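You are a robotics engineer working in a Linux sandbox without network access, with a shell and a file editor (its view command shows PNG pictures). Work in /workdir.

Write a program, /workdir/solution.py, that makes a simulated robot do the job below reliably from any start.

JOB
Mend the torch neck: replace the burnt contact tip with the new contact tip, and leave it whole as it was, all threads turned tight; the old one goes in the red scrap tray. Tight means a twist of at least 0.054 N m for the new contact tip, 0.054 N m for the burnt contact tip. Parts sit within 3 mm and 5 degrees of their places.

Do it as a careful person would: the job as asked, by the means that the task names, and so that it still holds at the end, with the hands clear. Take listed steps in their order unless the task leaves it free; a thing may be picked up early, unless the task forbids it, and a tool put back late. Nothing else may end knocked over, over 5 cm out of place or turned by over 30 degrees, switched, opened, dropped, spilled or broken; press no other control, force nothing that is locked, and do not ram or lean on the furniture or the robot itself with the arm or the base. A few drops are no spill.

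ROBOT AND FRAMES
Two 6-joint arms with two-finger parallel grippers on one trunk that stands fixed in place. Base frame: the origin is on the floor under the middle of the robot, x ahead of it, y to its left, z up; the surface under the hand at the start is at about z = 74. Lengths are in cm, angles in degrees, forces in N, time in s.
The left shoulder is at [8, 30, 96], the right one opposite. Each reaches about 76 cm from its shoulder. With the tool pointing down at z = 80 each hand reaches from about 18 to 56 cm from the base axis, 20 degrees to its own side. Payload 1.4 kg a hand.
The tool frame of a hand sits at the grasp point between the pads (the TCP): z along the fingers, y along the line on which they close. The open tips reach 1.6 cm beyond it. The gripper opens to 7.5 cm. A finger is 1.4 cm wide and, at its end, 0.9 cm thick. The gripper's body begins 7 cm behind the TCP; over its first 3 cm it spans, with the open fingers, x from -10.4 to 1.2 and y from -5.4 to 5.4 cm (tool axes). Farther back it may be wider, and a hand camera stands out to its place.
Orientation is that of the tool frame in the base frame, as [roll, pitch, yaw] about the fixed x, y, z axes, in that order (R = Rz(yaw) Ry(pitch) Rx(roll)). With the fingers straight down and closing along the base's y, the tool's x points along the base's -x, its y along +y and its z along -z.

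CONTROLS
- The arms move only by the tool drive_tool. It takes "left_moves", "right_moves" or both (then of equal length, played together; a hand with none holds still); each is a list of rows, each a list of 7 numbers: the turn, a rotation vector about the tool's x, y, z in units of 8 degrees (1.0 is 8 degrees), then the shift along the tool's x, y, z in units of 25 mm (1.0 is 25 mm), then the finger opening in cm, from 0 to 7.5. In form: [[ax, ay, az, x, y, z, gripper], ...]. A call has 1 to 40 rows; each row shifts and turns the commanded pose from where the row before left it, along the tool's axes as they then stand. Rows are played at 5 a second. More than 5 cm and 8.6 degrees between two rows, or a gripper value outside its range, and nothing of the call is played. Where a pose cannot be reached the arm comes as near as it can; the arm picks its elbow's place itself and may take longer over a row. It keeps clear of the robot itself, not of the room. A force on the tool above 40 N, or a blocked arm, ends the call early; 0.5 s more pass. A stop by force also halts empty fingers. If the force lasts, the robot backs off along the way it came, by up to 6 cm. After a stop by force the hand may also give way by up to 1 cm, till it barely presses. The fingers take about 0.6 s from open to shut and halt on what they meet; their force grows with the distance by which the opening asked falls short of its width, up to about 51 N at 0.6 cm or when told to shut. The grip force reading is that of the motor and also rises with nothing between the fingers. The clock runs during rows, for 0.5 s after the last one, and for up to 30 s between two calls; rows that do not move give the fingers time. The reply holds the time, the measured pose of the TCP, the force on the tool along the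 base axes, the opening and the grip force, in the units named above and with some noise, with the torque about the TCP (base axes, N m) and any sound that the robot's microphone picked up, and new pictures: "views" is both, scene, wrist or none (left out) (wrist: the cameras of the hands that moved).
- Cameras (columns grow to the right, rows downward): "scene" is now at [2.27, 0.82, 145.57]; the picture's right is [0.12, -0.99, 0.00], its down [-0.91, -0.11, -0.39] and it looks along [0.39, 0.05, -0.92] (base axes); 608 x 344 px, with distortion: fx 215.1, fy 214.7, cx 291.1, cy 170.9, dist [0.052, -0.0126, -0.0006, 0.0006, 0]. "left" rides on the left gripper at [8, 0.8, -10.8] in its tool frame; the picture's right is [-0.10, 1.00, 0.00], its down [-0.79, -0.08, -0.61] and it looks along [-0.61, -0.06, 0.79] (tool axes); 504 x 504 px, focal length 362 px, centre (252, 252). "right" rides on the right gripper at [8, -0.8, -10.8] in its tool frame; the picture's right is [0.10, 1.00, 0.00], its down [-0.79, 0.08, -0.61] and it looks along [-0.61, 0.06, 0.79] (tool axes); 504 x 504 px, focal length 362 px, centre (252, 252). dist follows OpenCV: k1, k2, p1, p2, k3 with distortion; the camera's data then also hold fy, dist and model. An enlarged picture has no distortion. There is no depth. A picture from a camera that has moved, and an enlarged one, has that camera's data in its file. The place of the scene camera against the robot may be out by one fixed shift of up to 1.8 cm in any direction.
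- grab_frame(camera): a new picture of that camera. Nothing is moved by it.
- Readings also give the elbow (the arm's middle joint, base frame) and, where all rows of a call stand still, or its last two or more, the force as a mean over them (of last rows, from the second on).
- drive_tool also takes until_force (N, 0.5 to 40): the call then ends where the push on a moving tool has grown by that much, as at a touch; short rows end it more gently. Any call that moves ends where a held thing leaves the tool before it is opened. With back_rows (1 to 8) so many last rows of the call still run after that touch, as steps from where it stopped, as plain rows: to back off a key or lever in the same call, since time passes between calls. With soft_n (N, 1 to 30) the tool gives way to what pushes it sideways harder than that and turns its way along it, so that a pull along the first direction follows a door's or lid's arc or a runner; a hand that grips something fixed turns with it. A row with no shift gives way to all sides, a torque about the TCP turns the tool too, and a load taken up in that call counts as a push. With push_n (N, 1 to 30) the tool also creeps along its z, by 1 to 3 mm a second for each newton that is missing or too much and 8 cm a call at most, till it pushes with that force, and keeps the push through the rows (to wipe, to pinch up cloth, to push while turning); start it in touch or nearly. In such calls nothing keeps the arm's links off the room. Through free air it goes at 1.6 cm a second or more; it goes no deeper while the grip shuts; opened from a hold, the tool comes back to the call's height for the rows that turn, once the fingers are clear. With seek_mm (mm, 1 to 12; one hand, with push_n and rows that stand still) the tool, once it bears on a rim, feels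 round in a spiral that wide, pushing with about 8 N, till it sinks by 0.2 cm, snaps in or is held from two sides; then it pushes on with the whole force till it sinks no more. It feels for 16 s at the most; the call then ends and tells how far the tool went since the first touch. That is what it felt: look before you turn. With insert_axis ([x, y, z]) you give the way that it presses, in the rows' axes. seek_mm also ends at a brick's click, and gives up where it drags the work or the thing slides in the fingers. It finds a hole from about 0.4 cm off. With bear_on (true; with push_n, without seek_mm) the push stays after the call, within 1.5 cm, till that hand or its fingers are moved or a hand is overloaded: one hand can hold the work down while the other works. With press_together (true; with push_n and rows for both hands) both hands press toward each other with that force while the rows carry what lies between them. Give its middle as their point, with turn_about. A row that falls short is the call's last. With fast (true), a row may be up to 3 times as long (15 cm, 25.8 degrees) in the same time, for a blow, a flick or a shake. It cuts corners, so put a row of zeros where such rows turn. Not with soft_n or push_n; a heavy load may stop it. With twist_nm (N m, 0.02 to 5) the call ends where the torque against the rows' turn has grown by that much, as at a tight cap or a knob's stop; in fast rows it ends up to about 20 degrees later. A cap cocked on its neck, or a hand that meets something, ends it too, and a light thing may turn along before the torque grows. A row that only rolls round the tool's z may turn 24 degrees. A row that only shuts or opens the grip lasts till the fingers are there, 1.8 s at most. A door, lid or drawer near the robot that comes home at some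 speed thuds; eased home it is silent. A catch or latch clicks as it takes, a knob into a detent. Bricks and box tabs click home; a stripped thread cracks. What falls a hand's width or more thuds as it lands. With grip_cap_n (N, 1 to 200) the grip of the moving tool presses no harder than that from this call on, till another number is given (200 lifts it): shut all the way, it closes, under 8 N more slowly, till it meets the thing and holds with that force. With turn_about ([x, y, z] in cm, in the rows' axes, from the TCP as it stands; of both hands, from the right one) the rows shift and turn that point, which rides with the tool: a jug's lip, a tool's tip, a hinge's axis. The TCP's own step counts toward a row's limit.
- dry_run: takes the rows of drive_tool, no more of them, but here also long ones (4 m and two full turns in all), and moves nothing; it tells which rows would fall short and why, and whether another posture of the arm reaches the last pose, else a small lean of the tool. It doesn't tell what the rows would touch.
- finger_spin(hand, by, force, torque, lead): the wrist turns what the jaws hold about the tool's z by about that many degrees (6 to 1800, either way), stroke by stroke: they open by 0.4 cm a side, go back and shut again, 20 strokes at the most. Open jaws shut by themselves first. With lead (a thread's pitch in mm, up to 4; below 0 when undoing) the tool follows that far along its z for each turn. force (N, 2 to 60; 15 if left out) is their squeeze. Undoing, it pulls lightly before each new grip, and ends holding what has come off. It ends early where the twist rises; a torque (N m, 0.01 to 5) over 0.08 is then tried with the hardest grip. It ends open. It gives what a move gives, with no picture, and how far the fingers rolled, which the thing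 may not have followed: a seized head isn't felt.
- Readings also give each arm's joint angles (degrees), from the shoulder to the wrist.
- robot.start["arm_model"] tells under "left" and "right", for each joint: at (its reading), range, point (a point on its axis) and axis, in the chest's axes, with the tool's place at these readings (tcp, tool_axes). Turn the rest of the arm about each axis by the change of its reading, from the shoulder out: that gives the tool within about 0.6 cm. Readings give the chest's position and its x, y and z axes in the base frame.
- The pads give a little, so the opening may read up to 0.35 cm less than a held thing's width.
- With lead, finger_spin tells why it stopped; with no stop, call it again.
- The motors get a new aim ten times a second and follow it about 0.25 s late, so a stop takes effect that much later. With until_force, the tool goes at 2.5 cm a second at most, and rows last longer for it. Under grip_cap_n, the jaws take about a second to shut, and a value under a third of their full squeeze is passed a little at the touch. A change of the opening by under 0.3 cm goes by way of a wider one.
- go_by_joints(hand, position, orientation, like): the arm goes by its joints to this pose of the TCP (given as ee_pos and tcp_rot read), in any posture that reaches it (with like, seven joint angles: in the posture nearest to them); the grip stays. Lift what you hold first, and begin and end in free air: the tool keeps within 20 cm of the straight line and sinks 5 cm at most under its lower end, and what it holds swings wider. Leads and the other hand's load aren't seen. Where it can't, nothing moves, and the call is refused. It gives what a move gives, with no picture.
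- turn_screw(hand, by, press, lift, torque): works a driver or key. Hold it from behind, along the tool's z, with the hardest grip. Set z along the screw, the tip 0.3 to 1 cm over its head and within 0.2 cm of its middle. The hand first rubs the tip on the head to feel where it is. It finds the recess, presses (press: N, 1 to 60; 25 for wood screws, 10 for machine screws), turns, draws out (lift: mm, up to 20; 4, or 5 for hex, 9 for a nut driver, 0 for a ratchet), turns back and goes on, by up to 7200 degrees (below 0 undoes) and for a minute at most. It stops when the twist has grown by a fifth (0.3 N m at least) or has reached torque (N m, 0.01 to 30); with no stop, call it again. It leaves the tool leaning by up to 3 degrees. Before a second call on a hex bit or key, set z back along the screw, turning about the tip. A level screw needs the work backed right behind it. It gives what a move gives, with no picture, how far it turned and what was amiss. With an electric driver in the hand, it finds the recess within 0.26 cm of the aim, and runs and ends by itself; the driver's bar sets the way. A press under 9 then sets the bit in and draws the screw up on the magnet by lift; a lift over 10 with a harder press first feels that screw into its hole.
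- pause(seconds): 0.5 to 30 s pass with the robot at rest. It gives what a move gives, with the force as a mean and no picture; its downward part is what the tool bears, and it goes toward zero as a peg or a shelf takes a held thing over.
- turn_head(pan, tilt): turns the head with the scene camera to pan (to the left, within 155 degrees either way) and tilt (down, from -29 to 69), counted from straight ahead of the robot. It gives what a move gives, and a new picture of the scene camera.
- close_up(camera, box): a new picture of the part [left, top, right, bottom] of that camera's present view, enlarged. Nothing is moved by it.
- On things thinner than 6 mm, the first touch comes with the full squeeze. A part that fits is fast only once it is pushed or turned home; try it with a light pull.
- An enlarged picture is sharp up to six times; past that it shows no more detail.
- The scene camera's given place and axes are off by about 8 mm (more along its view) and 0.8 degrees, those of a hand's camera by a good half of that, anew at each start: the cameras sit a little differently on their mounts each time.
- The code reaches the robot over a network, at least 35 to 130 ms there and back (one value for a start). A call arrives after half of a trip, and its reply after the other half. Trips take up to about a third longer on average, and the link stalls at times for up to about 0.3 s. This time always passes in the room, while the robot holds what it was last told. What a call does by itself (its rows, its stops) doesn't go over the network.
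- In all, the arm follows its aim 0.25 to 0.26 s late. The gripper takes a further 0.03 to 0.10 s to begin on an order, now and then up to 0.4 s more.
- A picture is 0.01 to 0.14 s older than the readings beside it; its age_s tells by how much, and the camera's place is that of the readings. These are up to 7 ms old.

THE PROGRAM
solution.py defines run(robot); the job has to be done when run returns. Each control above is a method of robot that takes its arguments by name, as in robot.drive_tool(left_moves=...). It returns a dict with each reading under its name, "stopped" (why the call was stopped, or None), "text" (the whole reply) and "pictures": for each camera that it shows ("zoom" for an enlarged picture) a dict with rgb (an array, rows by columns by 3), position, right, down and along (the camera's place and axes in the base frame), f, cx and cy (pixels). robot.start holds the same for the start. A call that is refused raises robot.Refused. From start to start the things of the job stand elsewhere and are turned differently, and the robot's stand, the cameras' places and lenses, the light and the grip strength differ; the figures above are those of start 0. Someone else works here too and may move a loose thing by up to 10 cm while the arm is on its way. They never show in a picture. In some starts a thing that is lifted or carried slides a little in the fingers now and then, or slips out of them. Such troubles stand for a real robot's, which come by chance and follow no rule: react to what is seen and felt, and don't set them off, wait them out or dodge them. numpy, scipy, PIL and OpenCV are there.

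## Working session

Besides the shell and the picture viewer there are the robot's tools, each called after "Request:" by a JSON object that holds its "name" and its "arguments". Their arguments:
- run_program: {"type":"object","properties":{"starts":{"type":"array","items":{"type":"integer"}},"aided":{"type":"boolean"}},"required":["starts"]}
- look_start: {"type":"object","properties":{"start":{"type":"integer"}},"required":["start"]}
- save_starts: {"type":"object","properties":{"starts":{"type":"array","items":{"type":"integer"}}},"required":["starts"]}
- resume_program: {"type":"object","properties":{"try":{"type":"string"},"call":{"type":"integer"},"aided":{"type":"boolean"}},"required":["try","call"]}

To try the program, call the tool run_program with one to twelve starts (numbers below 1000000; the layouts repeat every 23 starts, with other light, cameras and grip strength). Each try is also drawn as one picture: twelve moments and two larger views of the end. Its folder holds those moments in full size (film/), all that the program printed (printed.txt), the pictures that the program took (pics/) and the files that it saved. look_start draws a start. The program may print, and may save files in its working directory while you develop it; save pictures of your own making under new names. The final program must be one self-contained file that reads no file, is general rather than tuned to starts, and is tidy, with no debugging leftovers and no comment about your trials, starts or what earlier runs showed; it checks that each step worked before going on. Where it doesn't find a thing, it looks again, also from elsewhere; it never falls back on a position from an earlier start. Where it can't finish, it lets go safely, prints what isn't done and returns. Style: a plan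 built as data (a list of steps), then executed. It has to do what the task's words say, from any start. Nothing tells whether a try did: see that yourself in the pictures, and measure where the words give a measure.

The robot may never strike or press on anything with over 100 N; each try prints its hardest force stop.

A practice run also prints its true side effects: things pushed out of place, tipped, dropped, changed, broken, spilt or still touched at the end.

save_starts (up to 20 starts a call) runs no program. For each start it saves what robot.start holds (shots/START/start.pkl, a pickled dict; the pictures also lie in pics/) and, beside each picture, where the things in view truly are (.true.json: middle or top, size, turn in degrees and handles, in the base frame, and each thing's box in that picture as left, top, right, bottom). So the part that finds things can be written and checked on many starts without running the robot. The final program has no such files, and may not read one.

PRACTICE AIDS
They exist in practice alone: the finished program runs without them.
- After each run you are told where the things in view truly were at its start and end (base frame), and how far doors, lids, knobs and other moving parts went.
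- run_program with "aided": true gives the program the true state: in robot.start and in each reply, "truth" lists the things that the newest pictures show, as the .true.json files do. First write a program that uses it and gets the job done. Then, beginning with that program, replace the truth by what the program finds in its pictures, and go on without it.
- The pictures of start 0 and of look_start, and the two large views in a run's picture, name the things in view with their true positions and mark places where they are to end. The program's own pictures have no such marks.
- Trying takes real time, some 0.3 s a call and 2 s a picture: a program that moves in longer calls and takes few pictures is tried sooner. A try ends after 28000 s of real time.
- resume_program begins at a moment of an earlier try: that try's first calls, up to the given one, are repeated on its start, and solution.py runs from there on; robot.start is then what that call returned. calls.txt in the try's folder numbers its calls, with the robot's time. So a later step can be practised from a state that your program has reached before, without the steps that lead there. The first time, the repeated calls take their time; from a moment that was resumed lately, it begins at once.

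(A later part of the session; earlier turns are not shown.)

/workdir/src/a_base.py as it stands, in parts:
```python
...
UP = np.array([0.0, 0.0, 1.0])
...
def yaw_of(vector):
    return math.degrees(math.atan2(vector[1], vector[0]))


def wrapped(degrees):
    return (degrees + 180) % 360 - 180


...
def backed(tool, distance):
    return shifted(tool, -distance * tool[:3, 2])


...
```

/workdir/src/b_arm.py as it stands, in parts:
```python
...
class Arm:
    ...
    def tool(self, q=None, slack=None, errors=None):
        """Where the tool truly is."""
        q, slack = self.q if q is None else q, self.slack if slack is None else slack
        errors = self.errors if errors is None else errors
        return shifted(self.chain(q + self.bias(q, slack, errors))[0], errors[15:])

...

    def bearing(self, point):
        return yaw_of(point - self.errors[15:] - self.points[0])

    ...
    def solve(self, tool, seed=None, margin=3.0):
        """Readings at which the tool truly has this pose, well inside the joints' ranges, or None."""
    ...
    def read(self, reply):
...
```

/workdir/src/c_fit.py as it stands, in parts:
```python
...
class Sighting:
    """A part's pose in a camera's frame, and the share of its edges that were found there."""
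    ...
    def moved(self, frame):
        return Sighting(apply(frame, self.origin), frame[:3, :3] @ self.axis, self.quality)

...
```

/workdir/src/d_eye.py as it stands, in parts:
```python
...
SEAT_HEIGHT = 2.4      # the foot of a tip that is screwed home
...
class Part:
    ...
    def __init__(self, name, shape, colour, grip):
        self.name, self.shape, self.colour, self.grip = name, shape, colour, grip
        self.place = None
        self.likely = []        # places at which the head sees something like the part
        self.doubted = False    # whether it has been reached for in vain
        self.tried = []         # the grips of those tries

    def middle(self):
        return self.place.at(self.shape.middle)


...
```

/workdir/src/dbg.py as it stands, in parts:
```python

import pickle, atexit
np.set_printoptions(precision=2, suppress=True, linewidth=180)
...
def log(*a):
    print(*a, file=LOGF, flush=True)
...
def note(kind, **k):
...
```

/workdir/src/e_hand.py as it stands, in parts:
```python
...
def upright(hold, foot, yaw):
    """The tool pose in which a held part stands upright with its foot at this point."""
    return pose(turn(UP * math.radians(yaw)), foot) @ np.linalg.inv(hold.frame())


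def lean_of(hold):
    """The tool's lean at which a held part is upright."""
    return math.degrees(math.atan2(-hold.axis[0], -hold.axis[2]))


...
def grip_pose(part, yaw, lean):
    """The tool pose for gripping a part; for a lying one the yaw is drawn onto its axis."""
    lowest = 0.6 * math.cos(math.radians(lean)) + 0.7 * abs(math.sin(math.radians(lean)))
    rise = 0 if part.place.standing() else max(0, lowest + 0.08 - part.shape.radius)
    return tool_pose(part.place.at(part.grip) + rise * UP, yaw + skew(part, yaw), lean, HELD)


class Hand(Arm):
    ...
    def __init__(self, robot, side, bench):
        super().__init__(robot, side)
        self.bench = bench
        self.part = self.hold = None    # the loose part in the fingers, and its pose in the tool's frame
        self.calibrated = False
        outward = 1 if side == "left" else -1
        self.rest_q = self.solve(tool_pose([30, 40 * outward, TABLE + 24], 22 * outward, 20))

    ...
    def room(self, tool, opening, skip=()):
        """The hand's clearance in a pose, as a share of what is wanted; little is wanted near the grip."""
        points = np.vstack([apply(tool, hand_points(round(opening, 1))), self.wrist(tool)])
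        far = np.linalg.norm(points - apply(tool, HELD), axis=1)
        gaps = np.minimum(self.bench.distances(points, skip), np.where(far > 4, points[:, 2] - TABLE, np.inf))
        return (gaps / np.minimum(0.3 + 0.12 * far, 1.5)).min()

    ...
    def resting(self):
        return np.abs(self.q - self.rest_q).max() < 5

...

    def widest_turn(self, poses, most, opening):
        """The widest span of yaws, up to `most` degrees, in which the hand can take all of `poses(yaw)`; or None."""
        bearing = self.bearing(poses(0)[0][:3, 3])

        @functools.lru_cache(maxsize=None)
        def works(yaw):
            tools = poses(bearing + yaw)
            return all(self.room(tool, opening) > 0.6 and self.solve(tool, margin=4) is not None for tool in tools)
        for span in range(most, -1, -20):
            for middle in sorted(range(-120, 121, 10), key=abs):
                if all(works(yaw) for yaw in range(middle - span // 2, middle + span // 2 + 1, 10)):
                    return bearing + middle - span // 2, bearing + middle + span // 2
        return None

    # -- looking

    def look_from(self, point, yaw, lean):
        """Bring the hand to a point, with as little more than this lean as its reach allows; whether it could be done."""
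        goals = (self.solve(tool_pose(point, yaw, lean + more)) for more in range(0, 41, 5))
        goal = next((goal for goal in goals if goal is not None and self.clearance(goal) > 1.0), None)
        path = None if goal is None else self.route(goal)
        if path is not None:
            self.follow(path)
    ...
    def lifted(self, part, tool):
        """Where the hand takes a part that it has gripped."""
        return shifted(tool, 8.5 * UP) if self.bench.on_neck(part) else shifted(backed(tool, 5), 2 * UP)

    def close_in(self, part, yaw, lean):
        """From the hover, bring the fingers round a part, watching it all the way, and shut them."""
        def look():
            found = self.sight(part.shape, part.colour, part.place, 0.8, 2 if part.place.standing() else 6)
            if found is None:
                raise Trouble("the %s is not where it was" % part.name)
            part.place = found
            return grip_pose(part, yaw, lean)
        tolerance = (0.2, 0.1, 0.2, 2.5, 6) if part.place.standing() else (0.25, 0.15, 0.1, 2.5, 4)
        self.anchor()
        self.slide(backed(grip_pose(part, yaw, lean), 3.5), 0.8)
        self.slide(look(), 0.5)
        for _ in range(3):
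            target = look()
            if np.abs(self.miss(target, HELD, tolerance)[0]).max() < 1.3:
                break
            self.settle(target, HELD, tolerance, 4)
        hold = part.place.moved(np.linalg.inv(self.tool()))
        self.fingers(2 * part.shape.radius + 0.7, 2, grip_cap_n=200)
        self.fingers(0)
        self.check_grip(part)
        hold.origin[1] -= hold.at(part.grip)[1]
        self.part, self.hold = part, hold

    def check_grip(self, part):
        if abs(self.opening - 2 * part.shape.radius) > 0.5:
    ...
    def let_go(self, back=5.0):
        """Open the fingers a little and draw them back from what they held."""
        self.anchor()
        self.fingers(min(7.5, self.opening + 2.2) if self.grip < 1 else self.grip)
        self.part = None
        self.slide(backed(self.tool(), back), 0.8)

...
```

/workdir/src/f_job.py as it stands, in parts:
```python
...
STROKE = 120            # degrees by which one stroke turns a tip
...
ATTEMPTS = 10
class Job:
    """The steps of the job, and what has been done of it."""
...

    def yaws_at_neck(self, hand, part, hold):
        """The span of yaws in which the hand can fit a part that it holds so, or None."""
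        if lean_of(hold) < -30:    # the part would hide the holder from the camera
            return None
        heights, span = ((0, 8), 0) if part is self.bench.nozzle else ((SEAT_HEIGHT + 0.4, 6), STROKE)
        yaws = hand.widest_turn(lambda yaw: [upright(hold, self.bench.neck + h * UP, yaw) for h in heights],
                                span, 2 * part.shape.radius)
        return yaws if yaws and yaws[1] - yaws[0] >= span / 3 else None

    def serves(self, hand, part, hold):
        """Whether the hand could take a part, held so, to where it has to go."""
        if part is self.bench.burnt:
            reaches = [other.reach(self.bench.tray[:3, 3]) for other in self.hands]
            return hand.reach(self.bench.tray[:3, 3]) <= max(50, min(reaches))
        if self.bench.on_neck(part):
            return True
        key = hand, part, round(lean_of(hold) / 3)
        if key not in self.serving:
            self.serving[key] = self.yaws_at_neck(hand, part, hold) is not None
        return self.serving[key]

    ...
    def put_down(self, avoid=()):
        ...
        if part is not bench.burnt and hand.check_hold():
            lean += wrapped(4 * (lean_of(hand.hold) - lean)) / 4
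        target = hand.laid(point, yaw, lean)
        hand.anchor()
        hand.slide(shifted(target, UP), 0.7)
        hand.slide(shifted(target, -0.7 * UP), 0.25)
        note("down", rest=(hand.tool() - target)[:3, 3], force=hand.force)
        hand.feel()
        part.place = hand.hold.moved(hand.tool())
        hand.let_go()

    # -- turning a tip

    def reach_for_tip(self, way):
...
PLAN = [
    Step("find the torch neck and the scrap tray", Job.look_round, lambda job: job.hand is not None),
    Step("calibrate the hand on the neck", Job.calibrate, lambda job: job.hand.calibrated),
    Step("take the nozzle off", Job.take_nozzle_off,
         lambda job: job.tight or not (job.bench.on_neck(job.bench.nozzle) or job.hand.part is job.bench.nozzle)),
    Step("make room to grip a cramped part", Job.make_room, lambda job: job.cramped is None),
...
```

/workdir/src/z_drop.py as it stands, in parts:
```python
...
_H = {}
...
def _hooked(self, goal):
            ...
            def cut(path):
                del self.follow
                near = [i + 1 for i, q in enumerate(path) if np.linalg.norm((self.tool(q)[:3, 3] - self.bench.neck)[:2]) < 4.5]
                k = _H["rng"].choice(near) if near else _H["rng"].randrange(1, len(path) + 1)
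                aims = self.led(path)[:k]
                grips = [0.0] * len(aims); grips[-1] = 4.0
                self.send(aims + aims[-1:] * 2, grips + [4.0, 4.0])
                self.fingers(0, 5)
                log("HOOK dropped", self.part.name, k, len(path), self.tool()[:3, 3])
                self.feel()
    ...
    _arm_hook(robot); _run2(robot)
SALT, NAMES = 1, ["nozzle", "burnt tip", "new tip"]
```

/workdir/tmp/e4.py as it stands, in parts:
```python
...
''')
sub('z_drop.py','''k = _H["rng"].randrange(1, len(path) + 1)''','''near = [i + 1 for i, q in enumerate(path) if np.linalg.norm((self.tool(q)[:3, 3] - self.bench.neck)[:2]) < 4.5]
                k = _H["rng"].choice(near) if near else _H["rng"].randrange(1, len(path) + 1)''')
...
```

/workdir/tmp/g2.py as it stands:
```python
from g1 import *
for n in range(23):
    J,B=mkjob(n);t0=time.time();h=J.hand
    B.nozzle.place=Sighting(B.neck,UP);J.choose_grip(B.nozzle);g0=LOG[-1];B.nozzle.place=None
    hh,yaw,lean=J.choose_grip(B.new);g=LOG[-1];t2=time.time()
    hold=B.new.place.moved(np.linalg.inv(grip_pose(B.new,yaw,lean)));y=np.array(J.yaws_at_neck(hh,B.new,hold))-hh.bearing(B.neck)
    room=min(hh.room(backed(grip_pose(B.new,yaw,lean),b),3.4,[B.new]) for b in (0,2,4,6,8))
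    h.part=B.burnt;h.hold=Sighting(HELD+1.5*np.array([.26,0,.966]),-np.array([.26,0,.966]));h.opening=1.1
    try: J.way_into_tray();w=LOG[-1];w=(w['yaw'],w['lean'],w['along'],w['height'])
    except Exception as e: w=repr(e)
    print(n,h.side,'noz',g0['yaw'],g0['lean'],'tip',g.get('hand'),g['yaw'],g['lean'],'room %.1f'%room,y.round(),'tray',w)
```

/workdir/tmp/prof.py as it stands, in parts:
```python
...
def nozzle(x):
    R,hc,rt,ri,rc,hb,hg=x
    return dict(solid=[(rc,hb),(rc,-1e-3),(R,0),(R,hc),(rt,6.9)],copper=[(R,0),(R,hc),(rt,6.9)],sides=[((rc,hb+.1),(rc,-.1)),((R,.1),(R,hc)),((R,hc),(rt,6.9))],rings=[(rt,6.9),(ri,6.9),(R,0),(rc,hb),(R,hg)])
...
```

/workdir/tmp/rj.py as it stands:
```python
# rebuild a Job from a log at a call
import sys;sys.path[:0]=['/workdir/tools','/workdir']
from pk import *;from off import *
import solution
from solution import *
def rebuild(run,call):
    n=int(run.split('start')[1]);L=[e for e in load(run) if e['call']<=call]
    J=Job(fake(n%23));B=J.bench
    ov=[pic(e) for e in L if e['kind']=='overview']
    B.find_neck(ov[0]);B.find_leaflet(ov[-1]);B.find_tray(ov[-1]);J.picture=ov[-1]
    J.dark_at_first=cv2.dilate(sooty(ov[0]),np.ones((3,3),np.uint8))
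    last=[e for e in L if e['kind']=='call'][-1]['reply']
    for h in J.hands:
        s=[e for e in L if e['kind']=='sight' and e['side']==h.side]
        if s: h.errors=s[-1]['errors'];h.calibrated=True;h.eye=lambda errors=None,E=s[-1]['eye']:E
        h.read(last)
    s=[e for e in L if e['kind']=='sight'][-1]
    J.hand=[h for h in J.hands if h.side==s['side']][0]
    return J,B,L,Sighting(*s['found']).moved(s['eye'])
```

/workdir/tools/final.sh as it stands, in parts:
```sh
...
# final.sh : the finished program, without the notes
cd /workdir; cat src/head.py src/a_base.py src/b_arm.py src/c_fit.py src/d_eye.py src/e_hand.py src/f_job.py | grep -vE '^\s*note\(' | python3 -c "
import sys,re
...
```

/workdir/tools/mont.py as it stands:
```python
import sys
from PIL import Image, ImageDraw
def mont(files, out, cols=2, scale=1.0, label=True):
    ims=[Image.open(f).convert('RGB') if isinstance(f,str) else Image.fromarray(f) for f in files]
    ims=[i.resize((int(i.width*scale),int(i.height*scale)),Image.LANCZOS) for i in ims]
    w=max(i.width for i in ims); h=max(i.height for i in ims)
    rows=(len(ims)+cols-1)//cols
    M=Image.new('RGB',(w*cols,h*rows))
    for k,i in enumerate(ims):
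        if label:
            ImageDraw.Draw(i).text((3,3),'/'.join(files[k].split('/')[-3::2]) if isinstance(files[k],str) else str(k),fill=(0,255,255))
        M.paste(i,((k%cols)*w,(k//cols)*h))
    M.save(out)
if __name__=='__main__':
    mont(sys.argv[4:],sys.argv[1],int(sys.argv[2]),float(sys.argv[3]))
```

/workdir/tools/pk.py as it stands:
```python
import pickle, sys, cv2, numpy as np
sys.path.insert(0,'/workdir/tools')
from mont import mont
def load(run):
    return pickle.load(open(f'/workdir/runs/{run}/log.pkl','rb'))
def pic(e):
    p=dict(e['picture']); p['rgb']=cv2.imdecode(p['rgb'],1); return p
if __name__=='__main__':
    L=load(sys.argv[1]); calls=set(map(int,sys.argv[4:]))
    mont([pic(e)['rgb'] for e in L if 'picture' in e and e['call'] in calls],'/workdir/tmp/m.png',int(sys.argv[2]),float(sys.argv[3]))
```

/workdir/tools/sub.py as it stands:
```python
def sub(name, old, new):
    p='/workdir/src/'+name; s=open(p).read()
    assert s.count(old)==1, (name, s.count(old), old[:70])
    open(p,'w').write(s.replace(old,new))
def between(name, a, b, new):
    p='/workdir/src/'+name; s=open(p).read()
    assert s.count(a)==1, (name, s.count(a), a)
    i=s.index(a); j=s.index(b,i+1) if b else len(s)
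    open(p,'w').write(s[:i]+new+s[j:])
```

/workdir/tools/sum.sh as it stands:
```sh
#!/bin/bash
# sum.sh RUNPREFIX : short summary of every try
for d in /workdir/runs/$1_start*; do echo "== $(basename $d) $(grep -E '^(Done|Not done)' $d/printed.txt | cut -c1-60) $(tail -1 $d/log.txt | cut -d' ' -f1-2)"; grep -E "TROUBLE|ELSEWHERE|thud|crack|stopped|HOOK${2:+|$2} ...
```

View /workdir/runs/035_start105/film.png

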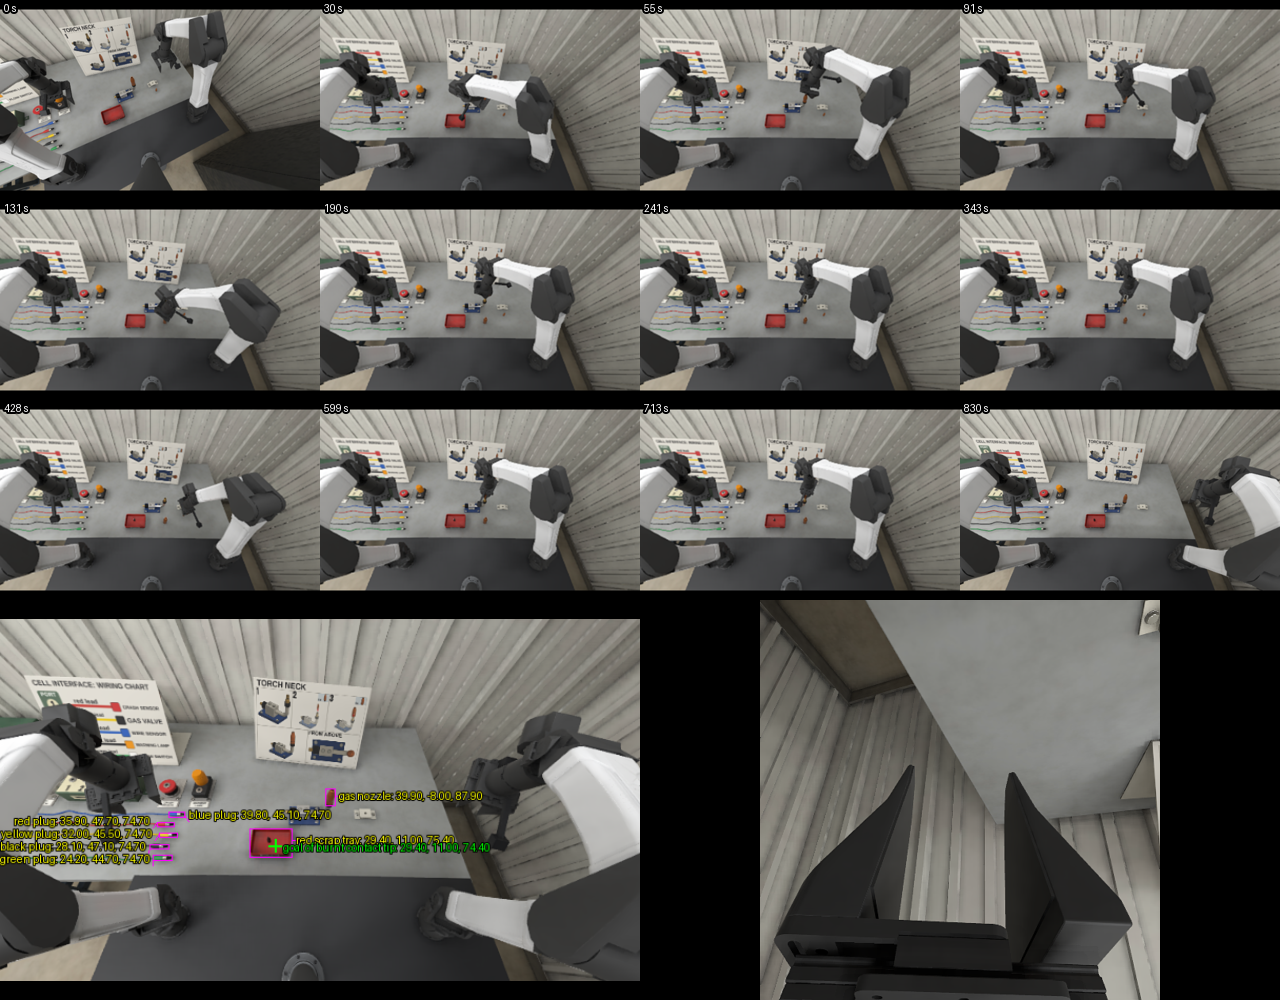

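```bash
cd /workdir; bash tools/sum.sh 035 "leant|snap"; ls runs/035_start104/ runs/035_start104/film; ls runs/035_start104/pics | tail -3
```

```text
== 035_start100 Done: the new tip is tight, the nozzle is on, and the burnt  #454 t936
#446 !! drive_tool None ['heard: snap']
== 035_start101 Done: the new tip is tight, the nozzle is on, and the burnt  #417 t865
#409 !! drive_tool None ['heard: snap']
== 035_start102 Done: the new tip is tight, the nozzle is on, and the burnt  #409 t915
#202 t431 TROUBLE what=there is no way to grip the new tip where it is
#401 !! drive_tool None ['heard: snap']
== 035_start103 Done: the new tip is tight, the nozzle is on, and the burnt  #394 t840
#386 !! drive_tool None ['heard: snap']
== 035_start104 Done: the new tip is tight, the nozzle is on, and the burnt  #480 t994
#225 !! drive_tool stopped in row 9 (right hand): the held thing left the tool; the commanded pose is now the measured one ['stopped in row 9 (right h
#262 t534 TROUBLE what=the new tip has to be gripped anew
#472 !! drive_tool None ['heard: snap']
== 035_start105 Done: the new tip is tight, the nozzle is on, and the burnt  #400 t824
#392 !! drive_tool None ['heard: snap']
== 035_start106 Done: the new tip is tight, the nozzle is on, and the burnt  #391 t852
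#383 !! drive_tool None ['heard: snap']
== 035_start107 Done: the new tip is tight, the nozzle is on, and the burnt  #395 t848
#387 !! drive_tool None ['heard: snap']
== 035_start108 Done: the new tip is tight, the nozzle is on, and the burnt  #407 t828
#399 !! drive_tool None ['heard: snap']
== 035_start109 Done: the new tip is tight, the nozzle is on, and the burnt  #415 t880
#407 !! drive_tool None ['heard: snap']
== 035_start110 Done: the new tip is tight, the nozzle is on, and the burnt  #422 t887
#414 !! drive_tool None ['heard: snap']
== 035_start111 Done: the new tip is tight, the nozzle is on, and the burnt  #404 t851
#396 !! drive_tool None ['heard: snap']
runs/035_start104/:
calls.txt
film
film.png
log.pkl
log.txt
pics
printed.txt
solution.py

runs/035_start104/film:
00_0s.png
01_31s.png
02_66s.png
03_116s.png
04_167s.png
05_233s.png
06_335s.png
07_468s.png
08_649s.png
09_764s.png
10_897s.png
11_1000s.png
512_zoom.png
534_zoom.json
534_zoom.png
```

```bash
cd /workdir; cat > tools/ends.py <<'E'
import sys,glob,cv2,numpy as np,os,re
sys.path.insert(0,'/workdir/tools')
out=[]
for d in sorted(glob.glob(f'/workdir/runs/{sys.argv[1]}_start*'),key=lambda d:int(d.split('start')[-1])):
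    im=cv2.imread(sorted(glob.glob(d+'/film/*.png'))[-1])
    c=cv2.resize(im[140:290,200:440],None,fx=1.5,fy=1.5,interpolation=cv2.INTER_CUBIC)
    cv2.putText(c,d.split('_')[-1],(3,14),0,0.5,(0,255,255),1);out.append(c)
    if os.path.exists(d+'/log.txt'):
        t=open(d+'/log.txt').read();k=t.rfind('screw the new tip tight')
        print(d.split('/')[-1],'twists',[round(float(x),2) for x in re.findall(r'stroke twist=(\S+)',t[k:])],'heights',[(a[:3],round(float(b),2)) for a,b in re.findall(r'height name=(.*?) height=(\S+)',t[k:])])
while len(out)%4: out.append(np.zeros_like(out[0]))
cv2.imwrite('/workdir/tmp/m.png',np.vstack([np.hstack(out[i:i+4]) for i in range(0,len(out),4)]))
E
python3 tools/ends.py 035
```

```text
035_start100 twists [0.05, 0.05, 0.06, 0.03, 0.05, 0.07, 0.06, 0.04, 0.03, 0.05, 0.17, 0.15, 0.15, 0.2] heights [('new', 2.34), ('noz', -0.04)]
035_start101 twists [0.07, -0.01, 0.07, 0.03, 0.04, 0.04, 0.05, 0.03, 0.04, 0.07, 0.1, 0.23, 0.19, 0.26] heights [('new', 2.34), ('noz', -0.02)]
035_start102 twists [0.04, 0.06, 0.04, 0.04, 0.05, 0.06, 0.04, 0.01, 0.04, 0.02, 0.09, 0.18, 0.18, 0.18] heights [('new', 2.34), ('noz', -0.04)]
035_start103 twists [0.05, 0.05, 0.03, 0.05, 0.08, 0.06, 0.07, 0.03, 0.02, 0.01, 0.11, 0.23, 0.19, 0.21] heights [('new', 2.37), ('noz', -0.04)]
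035_start104 twists [0.01, 0.05, 0.03, 0.06, 0.06, 0.07, 0.03, 0.02, 0.05, 0.04, 0.01, 0.16, 0.2, 0.17] heights [('new', 2.3), ('noz', -0.08)]
035_start105 twists [0.08, 0.06, 0.02, 0.05, 0.05, 0.03, 0.0, 0.05, 0.08, 0.04, 0.12, 0.17, 0.14] heights [('new', 2.34), ('noz', -0.06)]
035_start106 twists [0.07, 0.05, 0.03, 0.05, 0.05, 0.06, 0.06, 0.04, 0.0, 0.06, 0.15, 0.15, 0.16] heights [('new', 2.4), ('noz', -0.01)]
035_start107 twists [0.06, 0.05, 0.03, 0.05, 0.06, 0.05, 0.05, 0.06, 0.03, 0.02, 0.15, 0.16, 0.16] heights [('new', 2.3), ('noz', -0.09)]
035_start108 twists [0.06, 0.07, 0.03, 0.06, 0.03, 0.05, 0.03, 0.05, 0.07, 0.05, 0.12, 0.16, 0.14] heights [('new', 2.34), ('noz', -0.08)]
035_start109 twists [0.04, 0.04, 0.08, 0.07, 0.03, 0.03, 0.05, 0.03, 0.06, 0.05, 0.14, 0.16, 0.18, 0.11] heights [('new', 2.36), ('noz', -0.03)]
035_start110 twists [0.02, 0.02, 0.05, 0.05, 0.06, 0.05, 0.04, 0.03, 0.06, 0.06, 0.13, 0.18, 0.2, 0.17] heights [('new', 2.36), ('noz', -0.06)]
035_start111 twists [0.05, 0.03, 0.04, 0.05, 0.07, 0.05, 0.08, 0.02, 0.05, 0.06, 0.13, 0.19, 0.14, 0.19] heights [('new', 2.33), ('noz', -0.04)]
```

View /workdir/tmp/m.png

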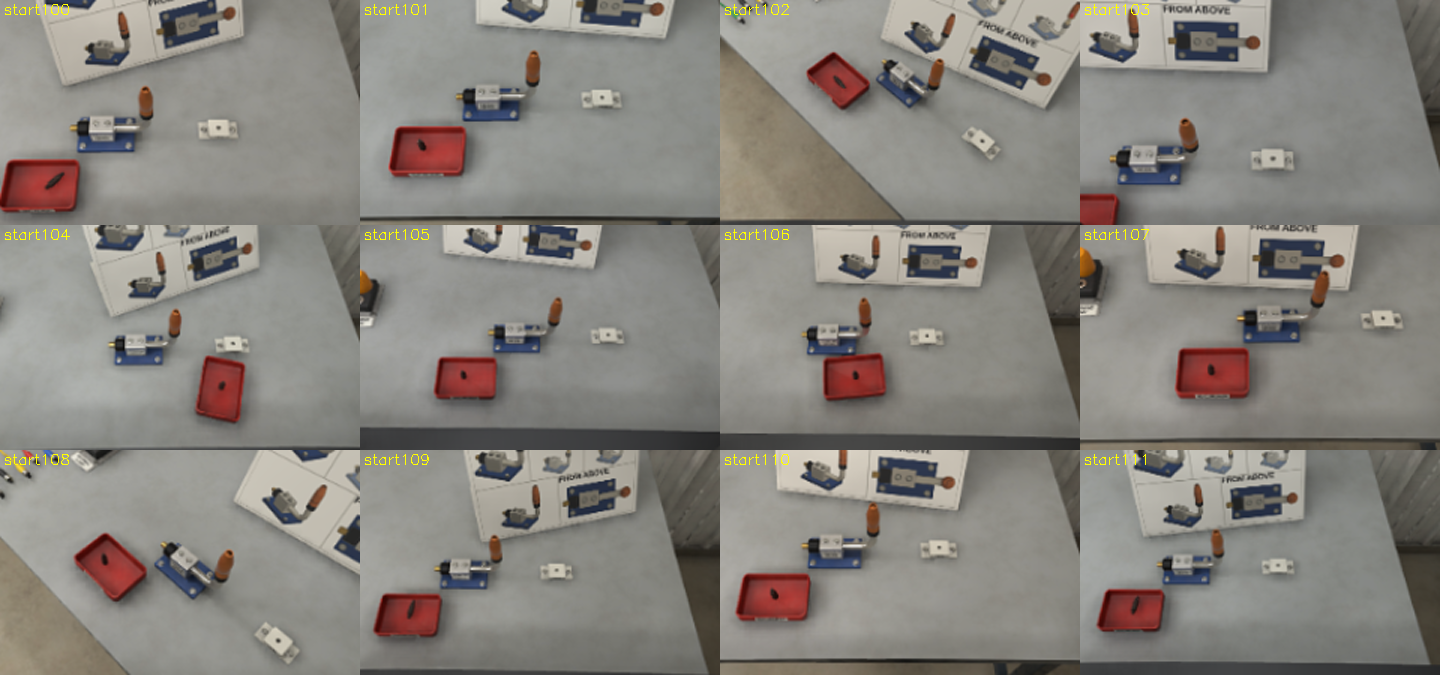

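```bash
cd /workdir; for s in 102 104; do grep -E "survey name=new|grip |put_down|TROUBLE|STEP|drag" runs/035_start$s/log.txt | cut -c1-150 | head -40; done; python3 - <<'E'
import sys,glob;sys.path.insert(0,'tools')
from pk import *
import os
for d in sorted(glob.glob('runs/03[15]_start*')):
    L=load(os.path.basename(d))
    tips=[e['likely'][0][0][:2].round() for e in L if e['kind']=='survey' and e['name']=='new tip' and e['likely']]
    tr=[e['tray'][:2].round() for e in L if e['kind']=='tray' and e['tray'] is not None]
    nz=[e['likely'][0][0][:2].round() for e in L if e['kind']=='survey' and e['name']=='nozzle' and e['likely']]
    f=lambda a:np.ptp(np.array(a),axis=0).max() if a else -1
    print(d[5:],f(tips),f(tr),f(nz),end=' | ')
E
```

```text
#0 t0 STEP name=find the torch neck and the scrap tray
#6 t10 survey name=new tip likely=[(array([ 41.01, -12.39,  74.  ]), array([0., 0., 1.]), np.float64(0.8))]
#6 t10 STEP name=calibrate the hand on the neck
#44 t71 STEP name=take the nozzle off
#44 t71 grip name=nozzle hand=right yaw=-15 lean=15
#65 t108 put_down point=[36.21 -5.34 74.  ] yaw=0 lean=15 bare=6.900000095367432 first=True
#73 t134 STEP name=unscrew the burnt tip
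#188 t402 STEP name=put the burnt tip in the scrap tray
#200 t422 STEP name=start the new tip in its thread
#202 t431 survey name=new tip likely=[(array([ 41.02, -12.41,  74.  ]), array([0., 0., 1.]), np.float64(0.79)), (array([35.06, -5.25, 74.59]), array([
#202 t431 TROUBLE what=there is no way to grip the new tip where it is
#205 t442 survey name=new tip likely=[(array([ 41.03, -12.41,  74.  ]), array([0., 0., 1.]), np.float64(0.79)), (array([35.05, -5.25, 74.59]), array([
#205 t442 STEP name=make room to grip a cramped part
#208 t449 drag name=new tip hand=right middle=[ 40.93 -12.43  76.51] shift=[-10.   0.   0.] opening=2.7 z=[ 0.03  0.47 -0.88] y=[ 1.   -0.07  0.  ] ax
#219 t483 STEP name=start the new tip in its thread
#221 t488 survey name=new tip likely=[(array([ 30.81, -12.52,  74.  ]), array([0., 0., 1.]), np.float64(0.76)), (array([35.06, -5.25, 74.59]), array([
#224 t495 grip name=new tip hand=right yaw=15 lean=15
#266 t563 STEP name=screw the new tip tight
#360 t836 STEP name=push the nozzle back on
#362 t840 grip name=nozzle hand=right yaw=0 lean=15
#409 t915 STEP name=draw the hands clear
#0 t0 STEP name=find the torch neck and the scrap tray
#6 t10 survey name=new tip likely=[(array([26.19,  2.83, 74.  ]), array([0., 0., 1.]), np.float64(0.69))]
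#6 t10 STEP name=calibrate the hand on the neck
#44 t65 STEP name=take the nozzle off
#44 t65 grip name=nozzle hand=right yaw=0 lean=15
#65 t100 grip name=new tip fallback=right yaw=0 lean=15
#65 t100 put_down point=[ 45.4  -10.51  74.  ] yaw=0 lean=14 bare=4.400000095367432 first=True
#73 t127 STEP name=unscrew the burnt tip
#197 t400 STEP name=put the burnt tip in the scrap tray
#208 t419 STEP name=start the new tip in its thread
#210 t425 survey name=new tip likely=[(array([26.19,  2.83, 74.  ]), array([0., 0., 1.]), np.float64(0.69)), (array([ 44.71, -11.07,  74.59]), array([
#210 t425 grip name=new tip hand=right yaw=0 lean=15
#225 t458 TROUBLE what=the right arm stopped: stopped in row 9 (right hand): the held thing left the tool; the commanded pose is now the measured one
#236 t476 survey name=new tip likely=[(array([29.56,  5.08, 74.59]), array([-0.81, -0.59,  0.  ]), np.float64(0.82)), (array([ 44.71, -11.06,  74.59])
#236 t476 STEP name=start the new tip in its thread
#237 t476 survey name=new tip likely=[(array([26.46,  2.56, 74.59]), array([0.74, 0.67, 0.  ]), np.float64(0.81)), (array([ 44.7 , -11.06,  74.59]), a
#237 t476 grip name=new tip fallback=right yaw=-14 lean=0
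#254 t509 put_down point=[28.71 -3.08 74.  ] yaw=45 lean=3 bare=4.699999809265137 first=False
#262 t534 TROUBLE what=the new tip has to be gripped anew
#266 t543 survey name=new tip likely=[(array([29.32, -6.15, 74.59]), array([-0.1 ,  0.99,  0.  ]), np.float64(0.8)), (array([ 44.72, -11.07,  74.59]),
#266 t543 STEP name=start the new tip in its thread
#267 t543 survey name=new tip likely=[(array([29.32, -6.17, 74.59]), array([-0.1 ,  0.99,  0.  ]), np.float64(0.8)), (array([ 44.72, -11.07,  74.59]),
#267 t543 grip name=new tip hand=right yaw=48 lean=-15
#316 t621 STEP name=screw the new tip tight
#425 t912 STEP name=push the nozzle back on
#427 t917 grip name=nozzle hand=right yaw=0 lean=15
#480 t994 STEP name=draw the hands clear
031_start24 0.0 1.0 0.0 | 031_start34 0.0 2.0 0.0 | 031_start36 0.0 1.0 1.0 | 031_start37 0.0 1.0 0.0 | 031_start38 0.0 1.0 0.0 | 031_start39 0.0 1.0 0.0 | 031_start40 0.0 1.0 0.0 | 031_start41 0.0 1.0 0.0 | 031_start42 0.0 1.0 0.0 | 031_start43 0.0 1.0 0.0 | 031_start44 0.0 2.0 0.0 | 031_start45 0.0 1.0 0.0 | 035_start100 0.0 0.0 0.0 | 035_start101 0.0 1.0 0.0 | 035_start102 10.0 2.0 0.0 | 035_start103 0.0 1.0 0.0 | 035_start104 11.0 1.0 0.0 | 035_start105 0.0 1.0 0.0 | 035_start106 0.0 2.0 0.0 | 035_start107 0.0 1.0 1.0 | 035_start108 0.0 1.0 0.0 | 035_start109 0.0 1.0 0.0 | 035_start110 0.0 0.0 0.0 | 035_start111 0.0 0.0 0.0 | 
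```

```bash
cd /workdir; python3 tmp/g2.py | cut -c1-100; cat > tmp/f2.py <<'E'
import sys;sys.path.insert(0,'/workdir/tmp')
from rj import *
J,B,L,_=rebuild('035_start102',202)
B.new.place=Sighting(np.array([41.02,-12.41,74]),UP);B.nozzle.place=Sighting(np.array([36.2,-5.3,74]),UP)
print(B.neck,yaw_of(B.fixture[:3,0]))
for h in J.hands:
  for lean in (15,22,30,38,45,52):
    row=[]
    for off in range(-105,106,15):
        T=grip_pose(B.new,h.bearing(B.new.middle())+off,lean)
        r=min(h.room(backed(T,b),3.4,[B.new]) for b in (0,2,4,6,8))
        ok=all(h.solve(t,margin=4) is not None for t in (T,backed(T,8),h.lifted(B.new,T)))
        row.append('%5.1f%s'%(r,' ' if ok else 'x'))
    print(h.side[0],lean,''.join(row))
E
python3 tmp/f2.py
```

```text
0 right noz 0 15 tip right 0 15 room 1.0 [-60.  60.] tray (0, 15, 0, 0.3)
1 right noz 0 15 tip right -30 15 room 1.9 [-60.  60.] tray (0, 22, 0, 0.3)
2 left noz 0 15 tip left 60 45 room 1.1 [-60.  60.] tray (0, 15, 0, 0.3)
3 left noz 0 15 tip left 0 30 room 1.6 [-60.  60.] tray (-15, 15, 0, 0.3)
4 left noz 0 22 tip left -60 38 room 1.5 [-60.  60.] tray (0, 30, 0, 0.3)
5 right noz 0 15 tip right 0 15 room 4.9 [-60.  60.] tray (0, 22, 0, 0.3)
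6 right noz 0 15 tip right 0 15 room 1.7 [-60.  60.] tray (0, 15, 0, 0.3)
7 right noz 0 15 tip right 15 15 room 1.5 [-60.  60.] tray (0, 15, 0, 0.3)
8 left noz 0 15 tip right 30 45 room 0.8 [-59.  61.] tray (-15, 8, 0, 0.3)
9 right noz 0 15 tip right 15 52 room 0.6 [-59.  61.] tray (0, 22, 0, 0.3)
10 right noz 0 15 tip right 0 45 room 0.8 [-60.  60.] tray (0, 30, 0, 0.3)
11 left noz 0 15 tip left 0 15 room 1.5 [-60.  60.] tray (-75, 15, 0, 0.3)
12 right noz 0 15 tip right 15 15 room 4.6 [-60.  60.] tray (0, 8, 0, 0.3)
13 right noz 0 15 tip right 0 15 room 3.4 [-60.  60.] tray (0, 15, 0, 0.3)
14 left noz 0 15 tip left -30 15 room 0.9 [-60.  60.] tray (-30, 15, 0, 0.3)
15 right noz 0 15 tip right 30 45 room 1.2 [-60.  60.] tray (0, 15, 0, 0.3)
16 right noz 0 15 tip right 60 45 room 1.2 [-59.  61.] tray (0, 15, 0, 0.3)
17 left noz 0 15 tip left 15 15 room 0.7 [-60.  60.] tray (0, 0, 0, 0.3)
18 left noz 0 15 tip left 60 38 room 1.2 [-60.  60.] tray (0, 15, 0, 0.3)
19 left noz 0 15 tip left 30 15 room 0.7 [-60.  60.] tray (0, 0, 0, 0.3)
20 right noz 0 15 tip right 15 30 room 1.4 [-60.  60.] tray (0, 15, 0, 0.3)
21 right noz 0 15 tip right 15 45 room 1.3 [-60.  60.] tray (0, 30, 0, 0.3)
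22 right noz 0 15 tip right 15 15 room 1.2 [-60.  60.] tray (0, 15, 0, 0.3)
[ 44.3  -11.22  84.4 ] 44.94423294067383
l 15  -0.7x -1.1x -1.9x -1.5x -1.4x -1.2x -0.8x -1.0x -1.1x -0.7x -1.0x -0.2x -0.3x -0.7x -0.9x
l 22  -0.5x -1.3x -1.5x -1.6x -1.5  -0.9  -1.0  -1.1  -0.7  -0.6  -0.8  -0.2x -0.0x -0.6x -0.8x
l 30  -0.8x -1.3x -1.8x -1.2  -1.2  -1.0  -1.1  -0.9  -0.8  -0.6  -0.7  -0.2  -0.0x -0.6x -0.8x
l 38  -0.7x -1.0x -1.3x -1.3  -1.1  -1.1  -1.0  -0.8  -0.6  -0.5  -0.5   0.1   0.3x -0.3x -0.6x
l 45  -0.6x -1.1x -1.3x -0.7  -1.2  -1.0  -0.8  -0.7  -0.5  -0.0   0.2x  0.6x  0.8x  0.4x  0.1x
l 52  -0.6x -0.8x -1.0x -1.2  -0.9  -0.8  -0.7  -0.6   0.1  -0.5x  0.2x  0.6x  0.6x  0.2x  0.1x
r 15  -1.2  -0.9  -1.0  -1.1  -0.8  -0.9  -0.2  -0.2  -0.8  -0.8  -1.0  -0.9  -1.0  -1.2  -1.3 
r 22  -0.9x -1.0  -1.1  -0.7  -0.7  -0.7  -0.1   0.0  -0.7  -0.8  -0.6  -1.1  -0.9  -1.0  -1.3 
r 30  -0.9x -1.1  -0.9  -0.7  -0.6  -0.7  -0.1  -0.0  -0.6  -0.7  -0.6  -0.9  -1.0  -1.0  -1.3x
r 38  -1.0x -0.9x -0.7  -0.5  -0.5  -0.4x  0.1   0.2  -0.4  -0.6  -0.5  -0.7  -0.9  -0.9  -1.2x
r 45  -0.9x -0.7x -0.8  -0.4  -0.0x  0.3x  0.7x  0.8x  0.4   0.1  -0.2  -0.8  -0.7  -0.8x -1.0x
r 52  -0.8x -0.8x -0.5   0.1x -0.7x  0.4x  0.6x  0.6x  0.1x  0.1   0.3  -0.4  -0.9  -0.8x -2.0x
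```

```bash
cd /workdir; cat > tmp/e2.py <<'E'
import sys;sys.path.insert(0,'/workdir/tools')
from sub import *
H,J='e_hand.py','f_job.py'
sub('d_eye.py','''        self.tried = []         # the grips of those tries
''','''        self.tried = []         # the grips of those tries
        self.turned = 0.0       # by how much it has been turned about the upright in putting it down
''')
sub(H,'''        self.calibrated = False
        outward''','''        self.gripped_at = 0.0           # the yaw at which that part was picked up
        self.calibrated = False
        outward''')
sub(H,'''        self.part, self.hold = part, hold

    def check_grip''','''        self.part, self.hold, self.gripped_at = part, hold, self.yaw()

    def check_grip''')
sub('b_arm.py','''    def bearing(self, point):''','''    def yaw(self):
        return yaw_of(self.tool()[:3, 1]) - 90

    def bearing(self, point):''')
between(H,'''    def widest_turn(self''','''    # -- looking''','''    def widest_turn(self, poses, most, opening, aside=0):
        """The widest span of yaws, up to `most` degrees, in which the hand can take all of `poses(yaw)`; or None.
        Its middle is to be about `aside` degrees off the arm's bearing."""
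        best = self.bearing(poses(0)[0][:3, 3]) + aside

        @functools.lru_cache(maxsize=None)
        def works(yaw):
            tools = poses(best + yaw)
            return all(self.room(tool, opening) > 0.6 and self.solve(tool, margin=4) is not None for tool in tools)
        for span in range(most, -1, -20):
            for middle in sorted(range(-120, 121, 10), key=abs):
                if all(works(yaw) for yaw in range(middle - span // 2, middle + span // 2 + 1, 10)):
                    return best + middle - span // 2, best + middle + span // 2
        return None

''')
between(J,'''    def yaws_at_neck(self''','''    def serves(self''','''    def yaws_at_neck(self, hand, part, hold):
        """The span of yaws in which the hand can fit a part that it holds so, or None. A tip needs room for a stroke;
        the nozzle goes back turned as it was, unless that is far off the arm's bearing."""
        if lean_of(hold) < -30:    # the part would hide the holder from the camera
            return None
        neck, opening = self.bench.neck, 2 * part.shape.radius
        if part is self.bench.nozzle:
            aside = wrapped(hand.gripped_at - part.turned - hand.bearing(upright(hold, neck, 0)[:3, 3]))
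            heights, span, aside = (0, 8), 0, aside if abs(aside) < 50 else 0
        else:
            heights, span, aside = (SEAT_HEIGHT + 0.4, 6), STROKE, 0
        yaws = hand.widest_turn(lambda yaw: [upright(hold, neck + h * UP, yaw) for h in heights], span, opening, aside)
        return yaws if yaws and yaws[1] - yaws[0] >= span / 3 else None

''')
sub(J,'''        part.place = hand.hold.moved(hand.tool())
        hand.let_go()

    # -- turning''','''        part.place = hand.hold.moved(hand.tool())
        part.turned += hand.yaw() - hand.gripped_at
        hand.let_go()

    # -- turning''')
E
python3 tmp/e2.py; sed -n '/def give_up/,$p' src/f_job.py
```

```text
    def give_up(self):
        if self.hand is not None and self.hand.part is not None:
            self.put_down()
        self.withdraw()


Step = collections.namedtuple("Step", "name act done")
PLAN = [
    Step("find the torch neck and the scrap tray", Job.look_round, lambda job: job.hand is not None),
    Step("calibrate the hand on the neck", Job.calibrate, lambda job: job.hand.calibrated),
    Step("take the nozzle off", Job.take_nozzle_off,
         lambda job: job.tight or not (job.bench.on_neck(job.bench.nozzle) or job.hand.part is job.bench.nozzle)),
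    Step("make room to grip a cramped part", Job.make_room, lambda job: job.cramped is None),
    Step("unscrew the burnt tip", Job.unscrew, lambda job: not job.bench.on_neck(job.bench.burnt)),
    Step("put the burnt tip in the scrap tray", Job.scrap, lambda job: job.scrapped),
    Step("start the new tip in its thread", Job.start_tip, lambda job: job.bench.on_neck(job.bench.new)),
    Step("screw the new tip tight", Job.tighten, lambda job: job.tight),
    Step("push the nozzle back on", Job.fit_nozzle, lambda job: job.closed),
    Step("draw the hands clear", Job.withdraw, lambda job: all(hand.resting() for hand in job.hands)),
]


def run(robot):
    job, tries = Job(robot), collections.Counter()

    def attempt(act):
        try:
            act(job)
        except (Trouble, robot.Refused) as trouble:
            print("Trouble:", trouble)
            note("TROUBLE", what=trouble)
            return False
        return True

    while True:
        step = next((step for step in PLAN if not step.done(job)), None)
        if step is None:
            print("Done: the new tip is tight, the nozzle is on, and the burnt tip is in the scrap tray.")
            return
        tries[step] += 1
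        if tries[step] > ATTEMPTS:
            attempt(Job.give_up)
            print("Not done:", "; ".join(left.name for left in PLAN if job.hand is None or not left.done(job)))
            return
        note("STEP", name=step.name)
        if not attempt(step.act):
            attempt(Job.recover)
```

```bash
cd /workdir; cat > tmp/e3.py <<'E'
import sys;sys.path.insert(0,'/workdir/tools')
from sub import *
J='f_job.py'
between(J,'''
    def give_up(self):''','''

Step = collections''','')
between(J,'''    Step("draw the hands clear"''',None,'''    Step("draw the hands clear", Job.withdraw, lambda job: all(hand.resting() for hand in job.hands)),
]
# What is left to do when a step of the plan can't be finished.
RETREAT = [
    Step("put down what the hand holds", Job.put_down, lambda job: job.hand is None or job.hand.part is None),
    PLAN[-1],
]


def attempt(job, act):
    """Whether an action went through; whatever stops it, the hand must not be left where it is."""
    try:
        act(job)
    except Exception as trouble:
        print("Trouble:", trouble)
        note("TROUBLE", what=trouble if isinstance(trouble, Trouble) else "CRASH " + traceback.format_exc())
        return False
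    return True


def carry_out(job, plan):
    """Keep taking the first step that is not done. Returns whether all of them got done."""
    tries = collections.Counter()
    while True:
        step = next((step for step in plan if not step.done(job)), None)
        if step is None:
            return True
        tries[step] += 1
        if tries[step] > ATTEMPTS:
            return False
        note("STEP", name=step.name)
        if not attempt(job, step.act):
            attempt(job, Job.recover)


def run(robot):
    job = Job(robot)
    if carry_out(job, PLAN):
        print("Done: the new tip is tight, the nozzle is on, and the burnt tip is in the scrap tray.")
    else:
        carry_out(job, RETREAT)
        print("Not done:", "; ".join(step.name for step in PLAN if job.hand is None or not step.done(job)))
''')
sub('dbg.py','import pickle, atexit','import pickle, atexit, traceback')
sub('z_drop.py',"k = _H[\"rng\"].choice(near) if near else","k = _H[\"rng\"].choice(near) if near and NEAR else")
sub('z_drop.py','SALT, NAMES = 1, ["nozzle", "burnt tip", "new tip"]','SALT, NAMES, NEAR = 2, ["nozzle", "burnt tip", "new tip", "new tip"], False')
E
python3 tmp/e3.py; sed -n '/self.survey()$/,/^PLAN/p' src/f_job.py | tail -8; bash tools/build.sh src/z_dev.py && cd tmp && python3 smoke.py && python3 mock.py | tail -8; grep -c CRASH log.txt
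```

```text
        if hand.grip < 1 or hand.clearance(hand.q) < 2:
            hand.let_go(4)
        self.look_at_neck()
        self.survey()


Step = collections.namedtuple("Step", "name act done")
PLAN = [
undefined set()
attrs {'T', 'astype', 'tolist'}
unused ['state', 'truth'] []
ok
Not done: calibrate the hand on the neck; take the nozzle off; unscrew the burnt tip; put the burnt tip in the scrap tray; start the new tip in its thread; screw the new tip tight; push the nozzle back on
41 calls
Trouble: the new tip is not to be seen
Done: the new tip is tight, the nozzle is on, and the burnt tip is in the scrap tray.
149 calls
dragged to [-7.52 -8.04 -9.81]
dragged to [ 2.44 -5.62 -9.16]
moved to [-10.    -0.    -9.89]
0
```

```bash
cd /workdir/tmp; tail -32 mock.py | cut -c1-200
```

```text
            for r in k.get(h+'_moves',[]):
                s.T[h]=s.T[h]@S.pose(S.turn(np.radians(np.array(r[:3])*8)),np.array(r[3:6])*2.5);s.r[h+'_opening']=max(r[6],s.width())
                a=s.arm[h];q=a.invert(s.T[h],a.q);a.q=a.q if q is None else q
        return s.out()
    def width(s): return 0
    def go_by_joints(s,hand,position,orientation):
        s.T[hand]=S.pose(Rotation.from_euler('xyz',orientation,degrees=True).as_matrix(),position);return s.out()
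    def pause(s,seconds): return s.out()
    def turn_head(s,**k): return s.out(scene=s.start['pictures']['scene'])
    def grab_frame(s,camera): return s.out(**{camera:s.start['pictures'][camera]})
    def close_up(s,camera,box): return s.out(zoom=OV[0] if camera=='scene' else s.start['pictures'][camera])
if __name__=='__main__':
    m=Mock();S.ATTEMPTS=1;S.run(m);print(m.calls,'calls')
    # second pass: pretend that sightings agree with what is expected
    m=Mock();S.ATTEMPTS=3;jobs=[];init=S.Job.__init__
    def I(s,r): init(s,r);jobs.append(s)
    S.Job.__init__=I
    S.Hand.calibrate=lambda s:setattr(s,'calibrated',True)
    S.Hand.sight=lambda s,shape,colour,guess,*a:S.Sighting(guess.origin.copy(),guess.axis,.9)
    S.Hand.examine=lambda s,part,*a:part.place
    S.Hand.check_grip=lambda s,part:None
    S.Job.look_at_tray=lambda s:None
    m.width=lambda:1.2
    free=iter([True]+[False]*99);S.Hand.comes_free=lambda s:next(free)
    S.Job.survey=lambda s,p=None,f=S.Job.survey:f(s,p) if p else None
    S.Job.feel_in=lambda s,*a,f=S.Job.feel_in,**k:s.bench.neck+3.2*S.UP
    S.Job.stroke=lambda s,*a,f=S.Job.stroke:f(s,*a)*0+.2
    S.run(m);print(m.calls,'calls')
    J=jobs[-1];B=J.bench
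    for part in (B.burnt,B.nozzle):
        part.place=S.Sighting(B.neck*[1,1,0]+[-4,-2,74+part.shape.radius],S.heading(-40),.9);J.cramped=part;J.make_room();print('dragged to',part.middle()-B.neck)
    B.new.place=None;J.cramped=B.new;J.make_room();print('moved to',B.nozzle.middle()-B.neck)
```

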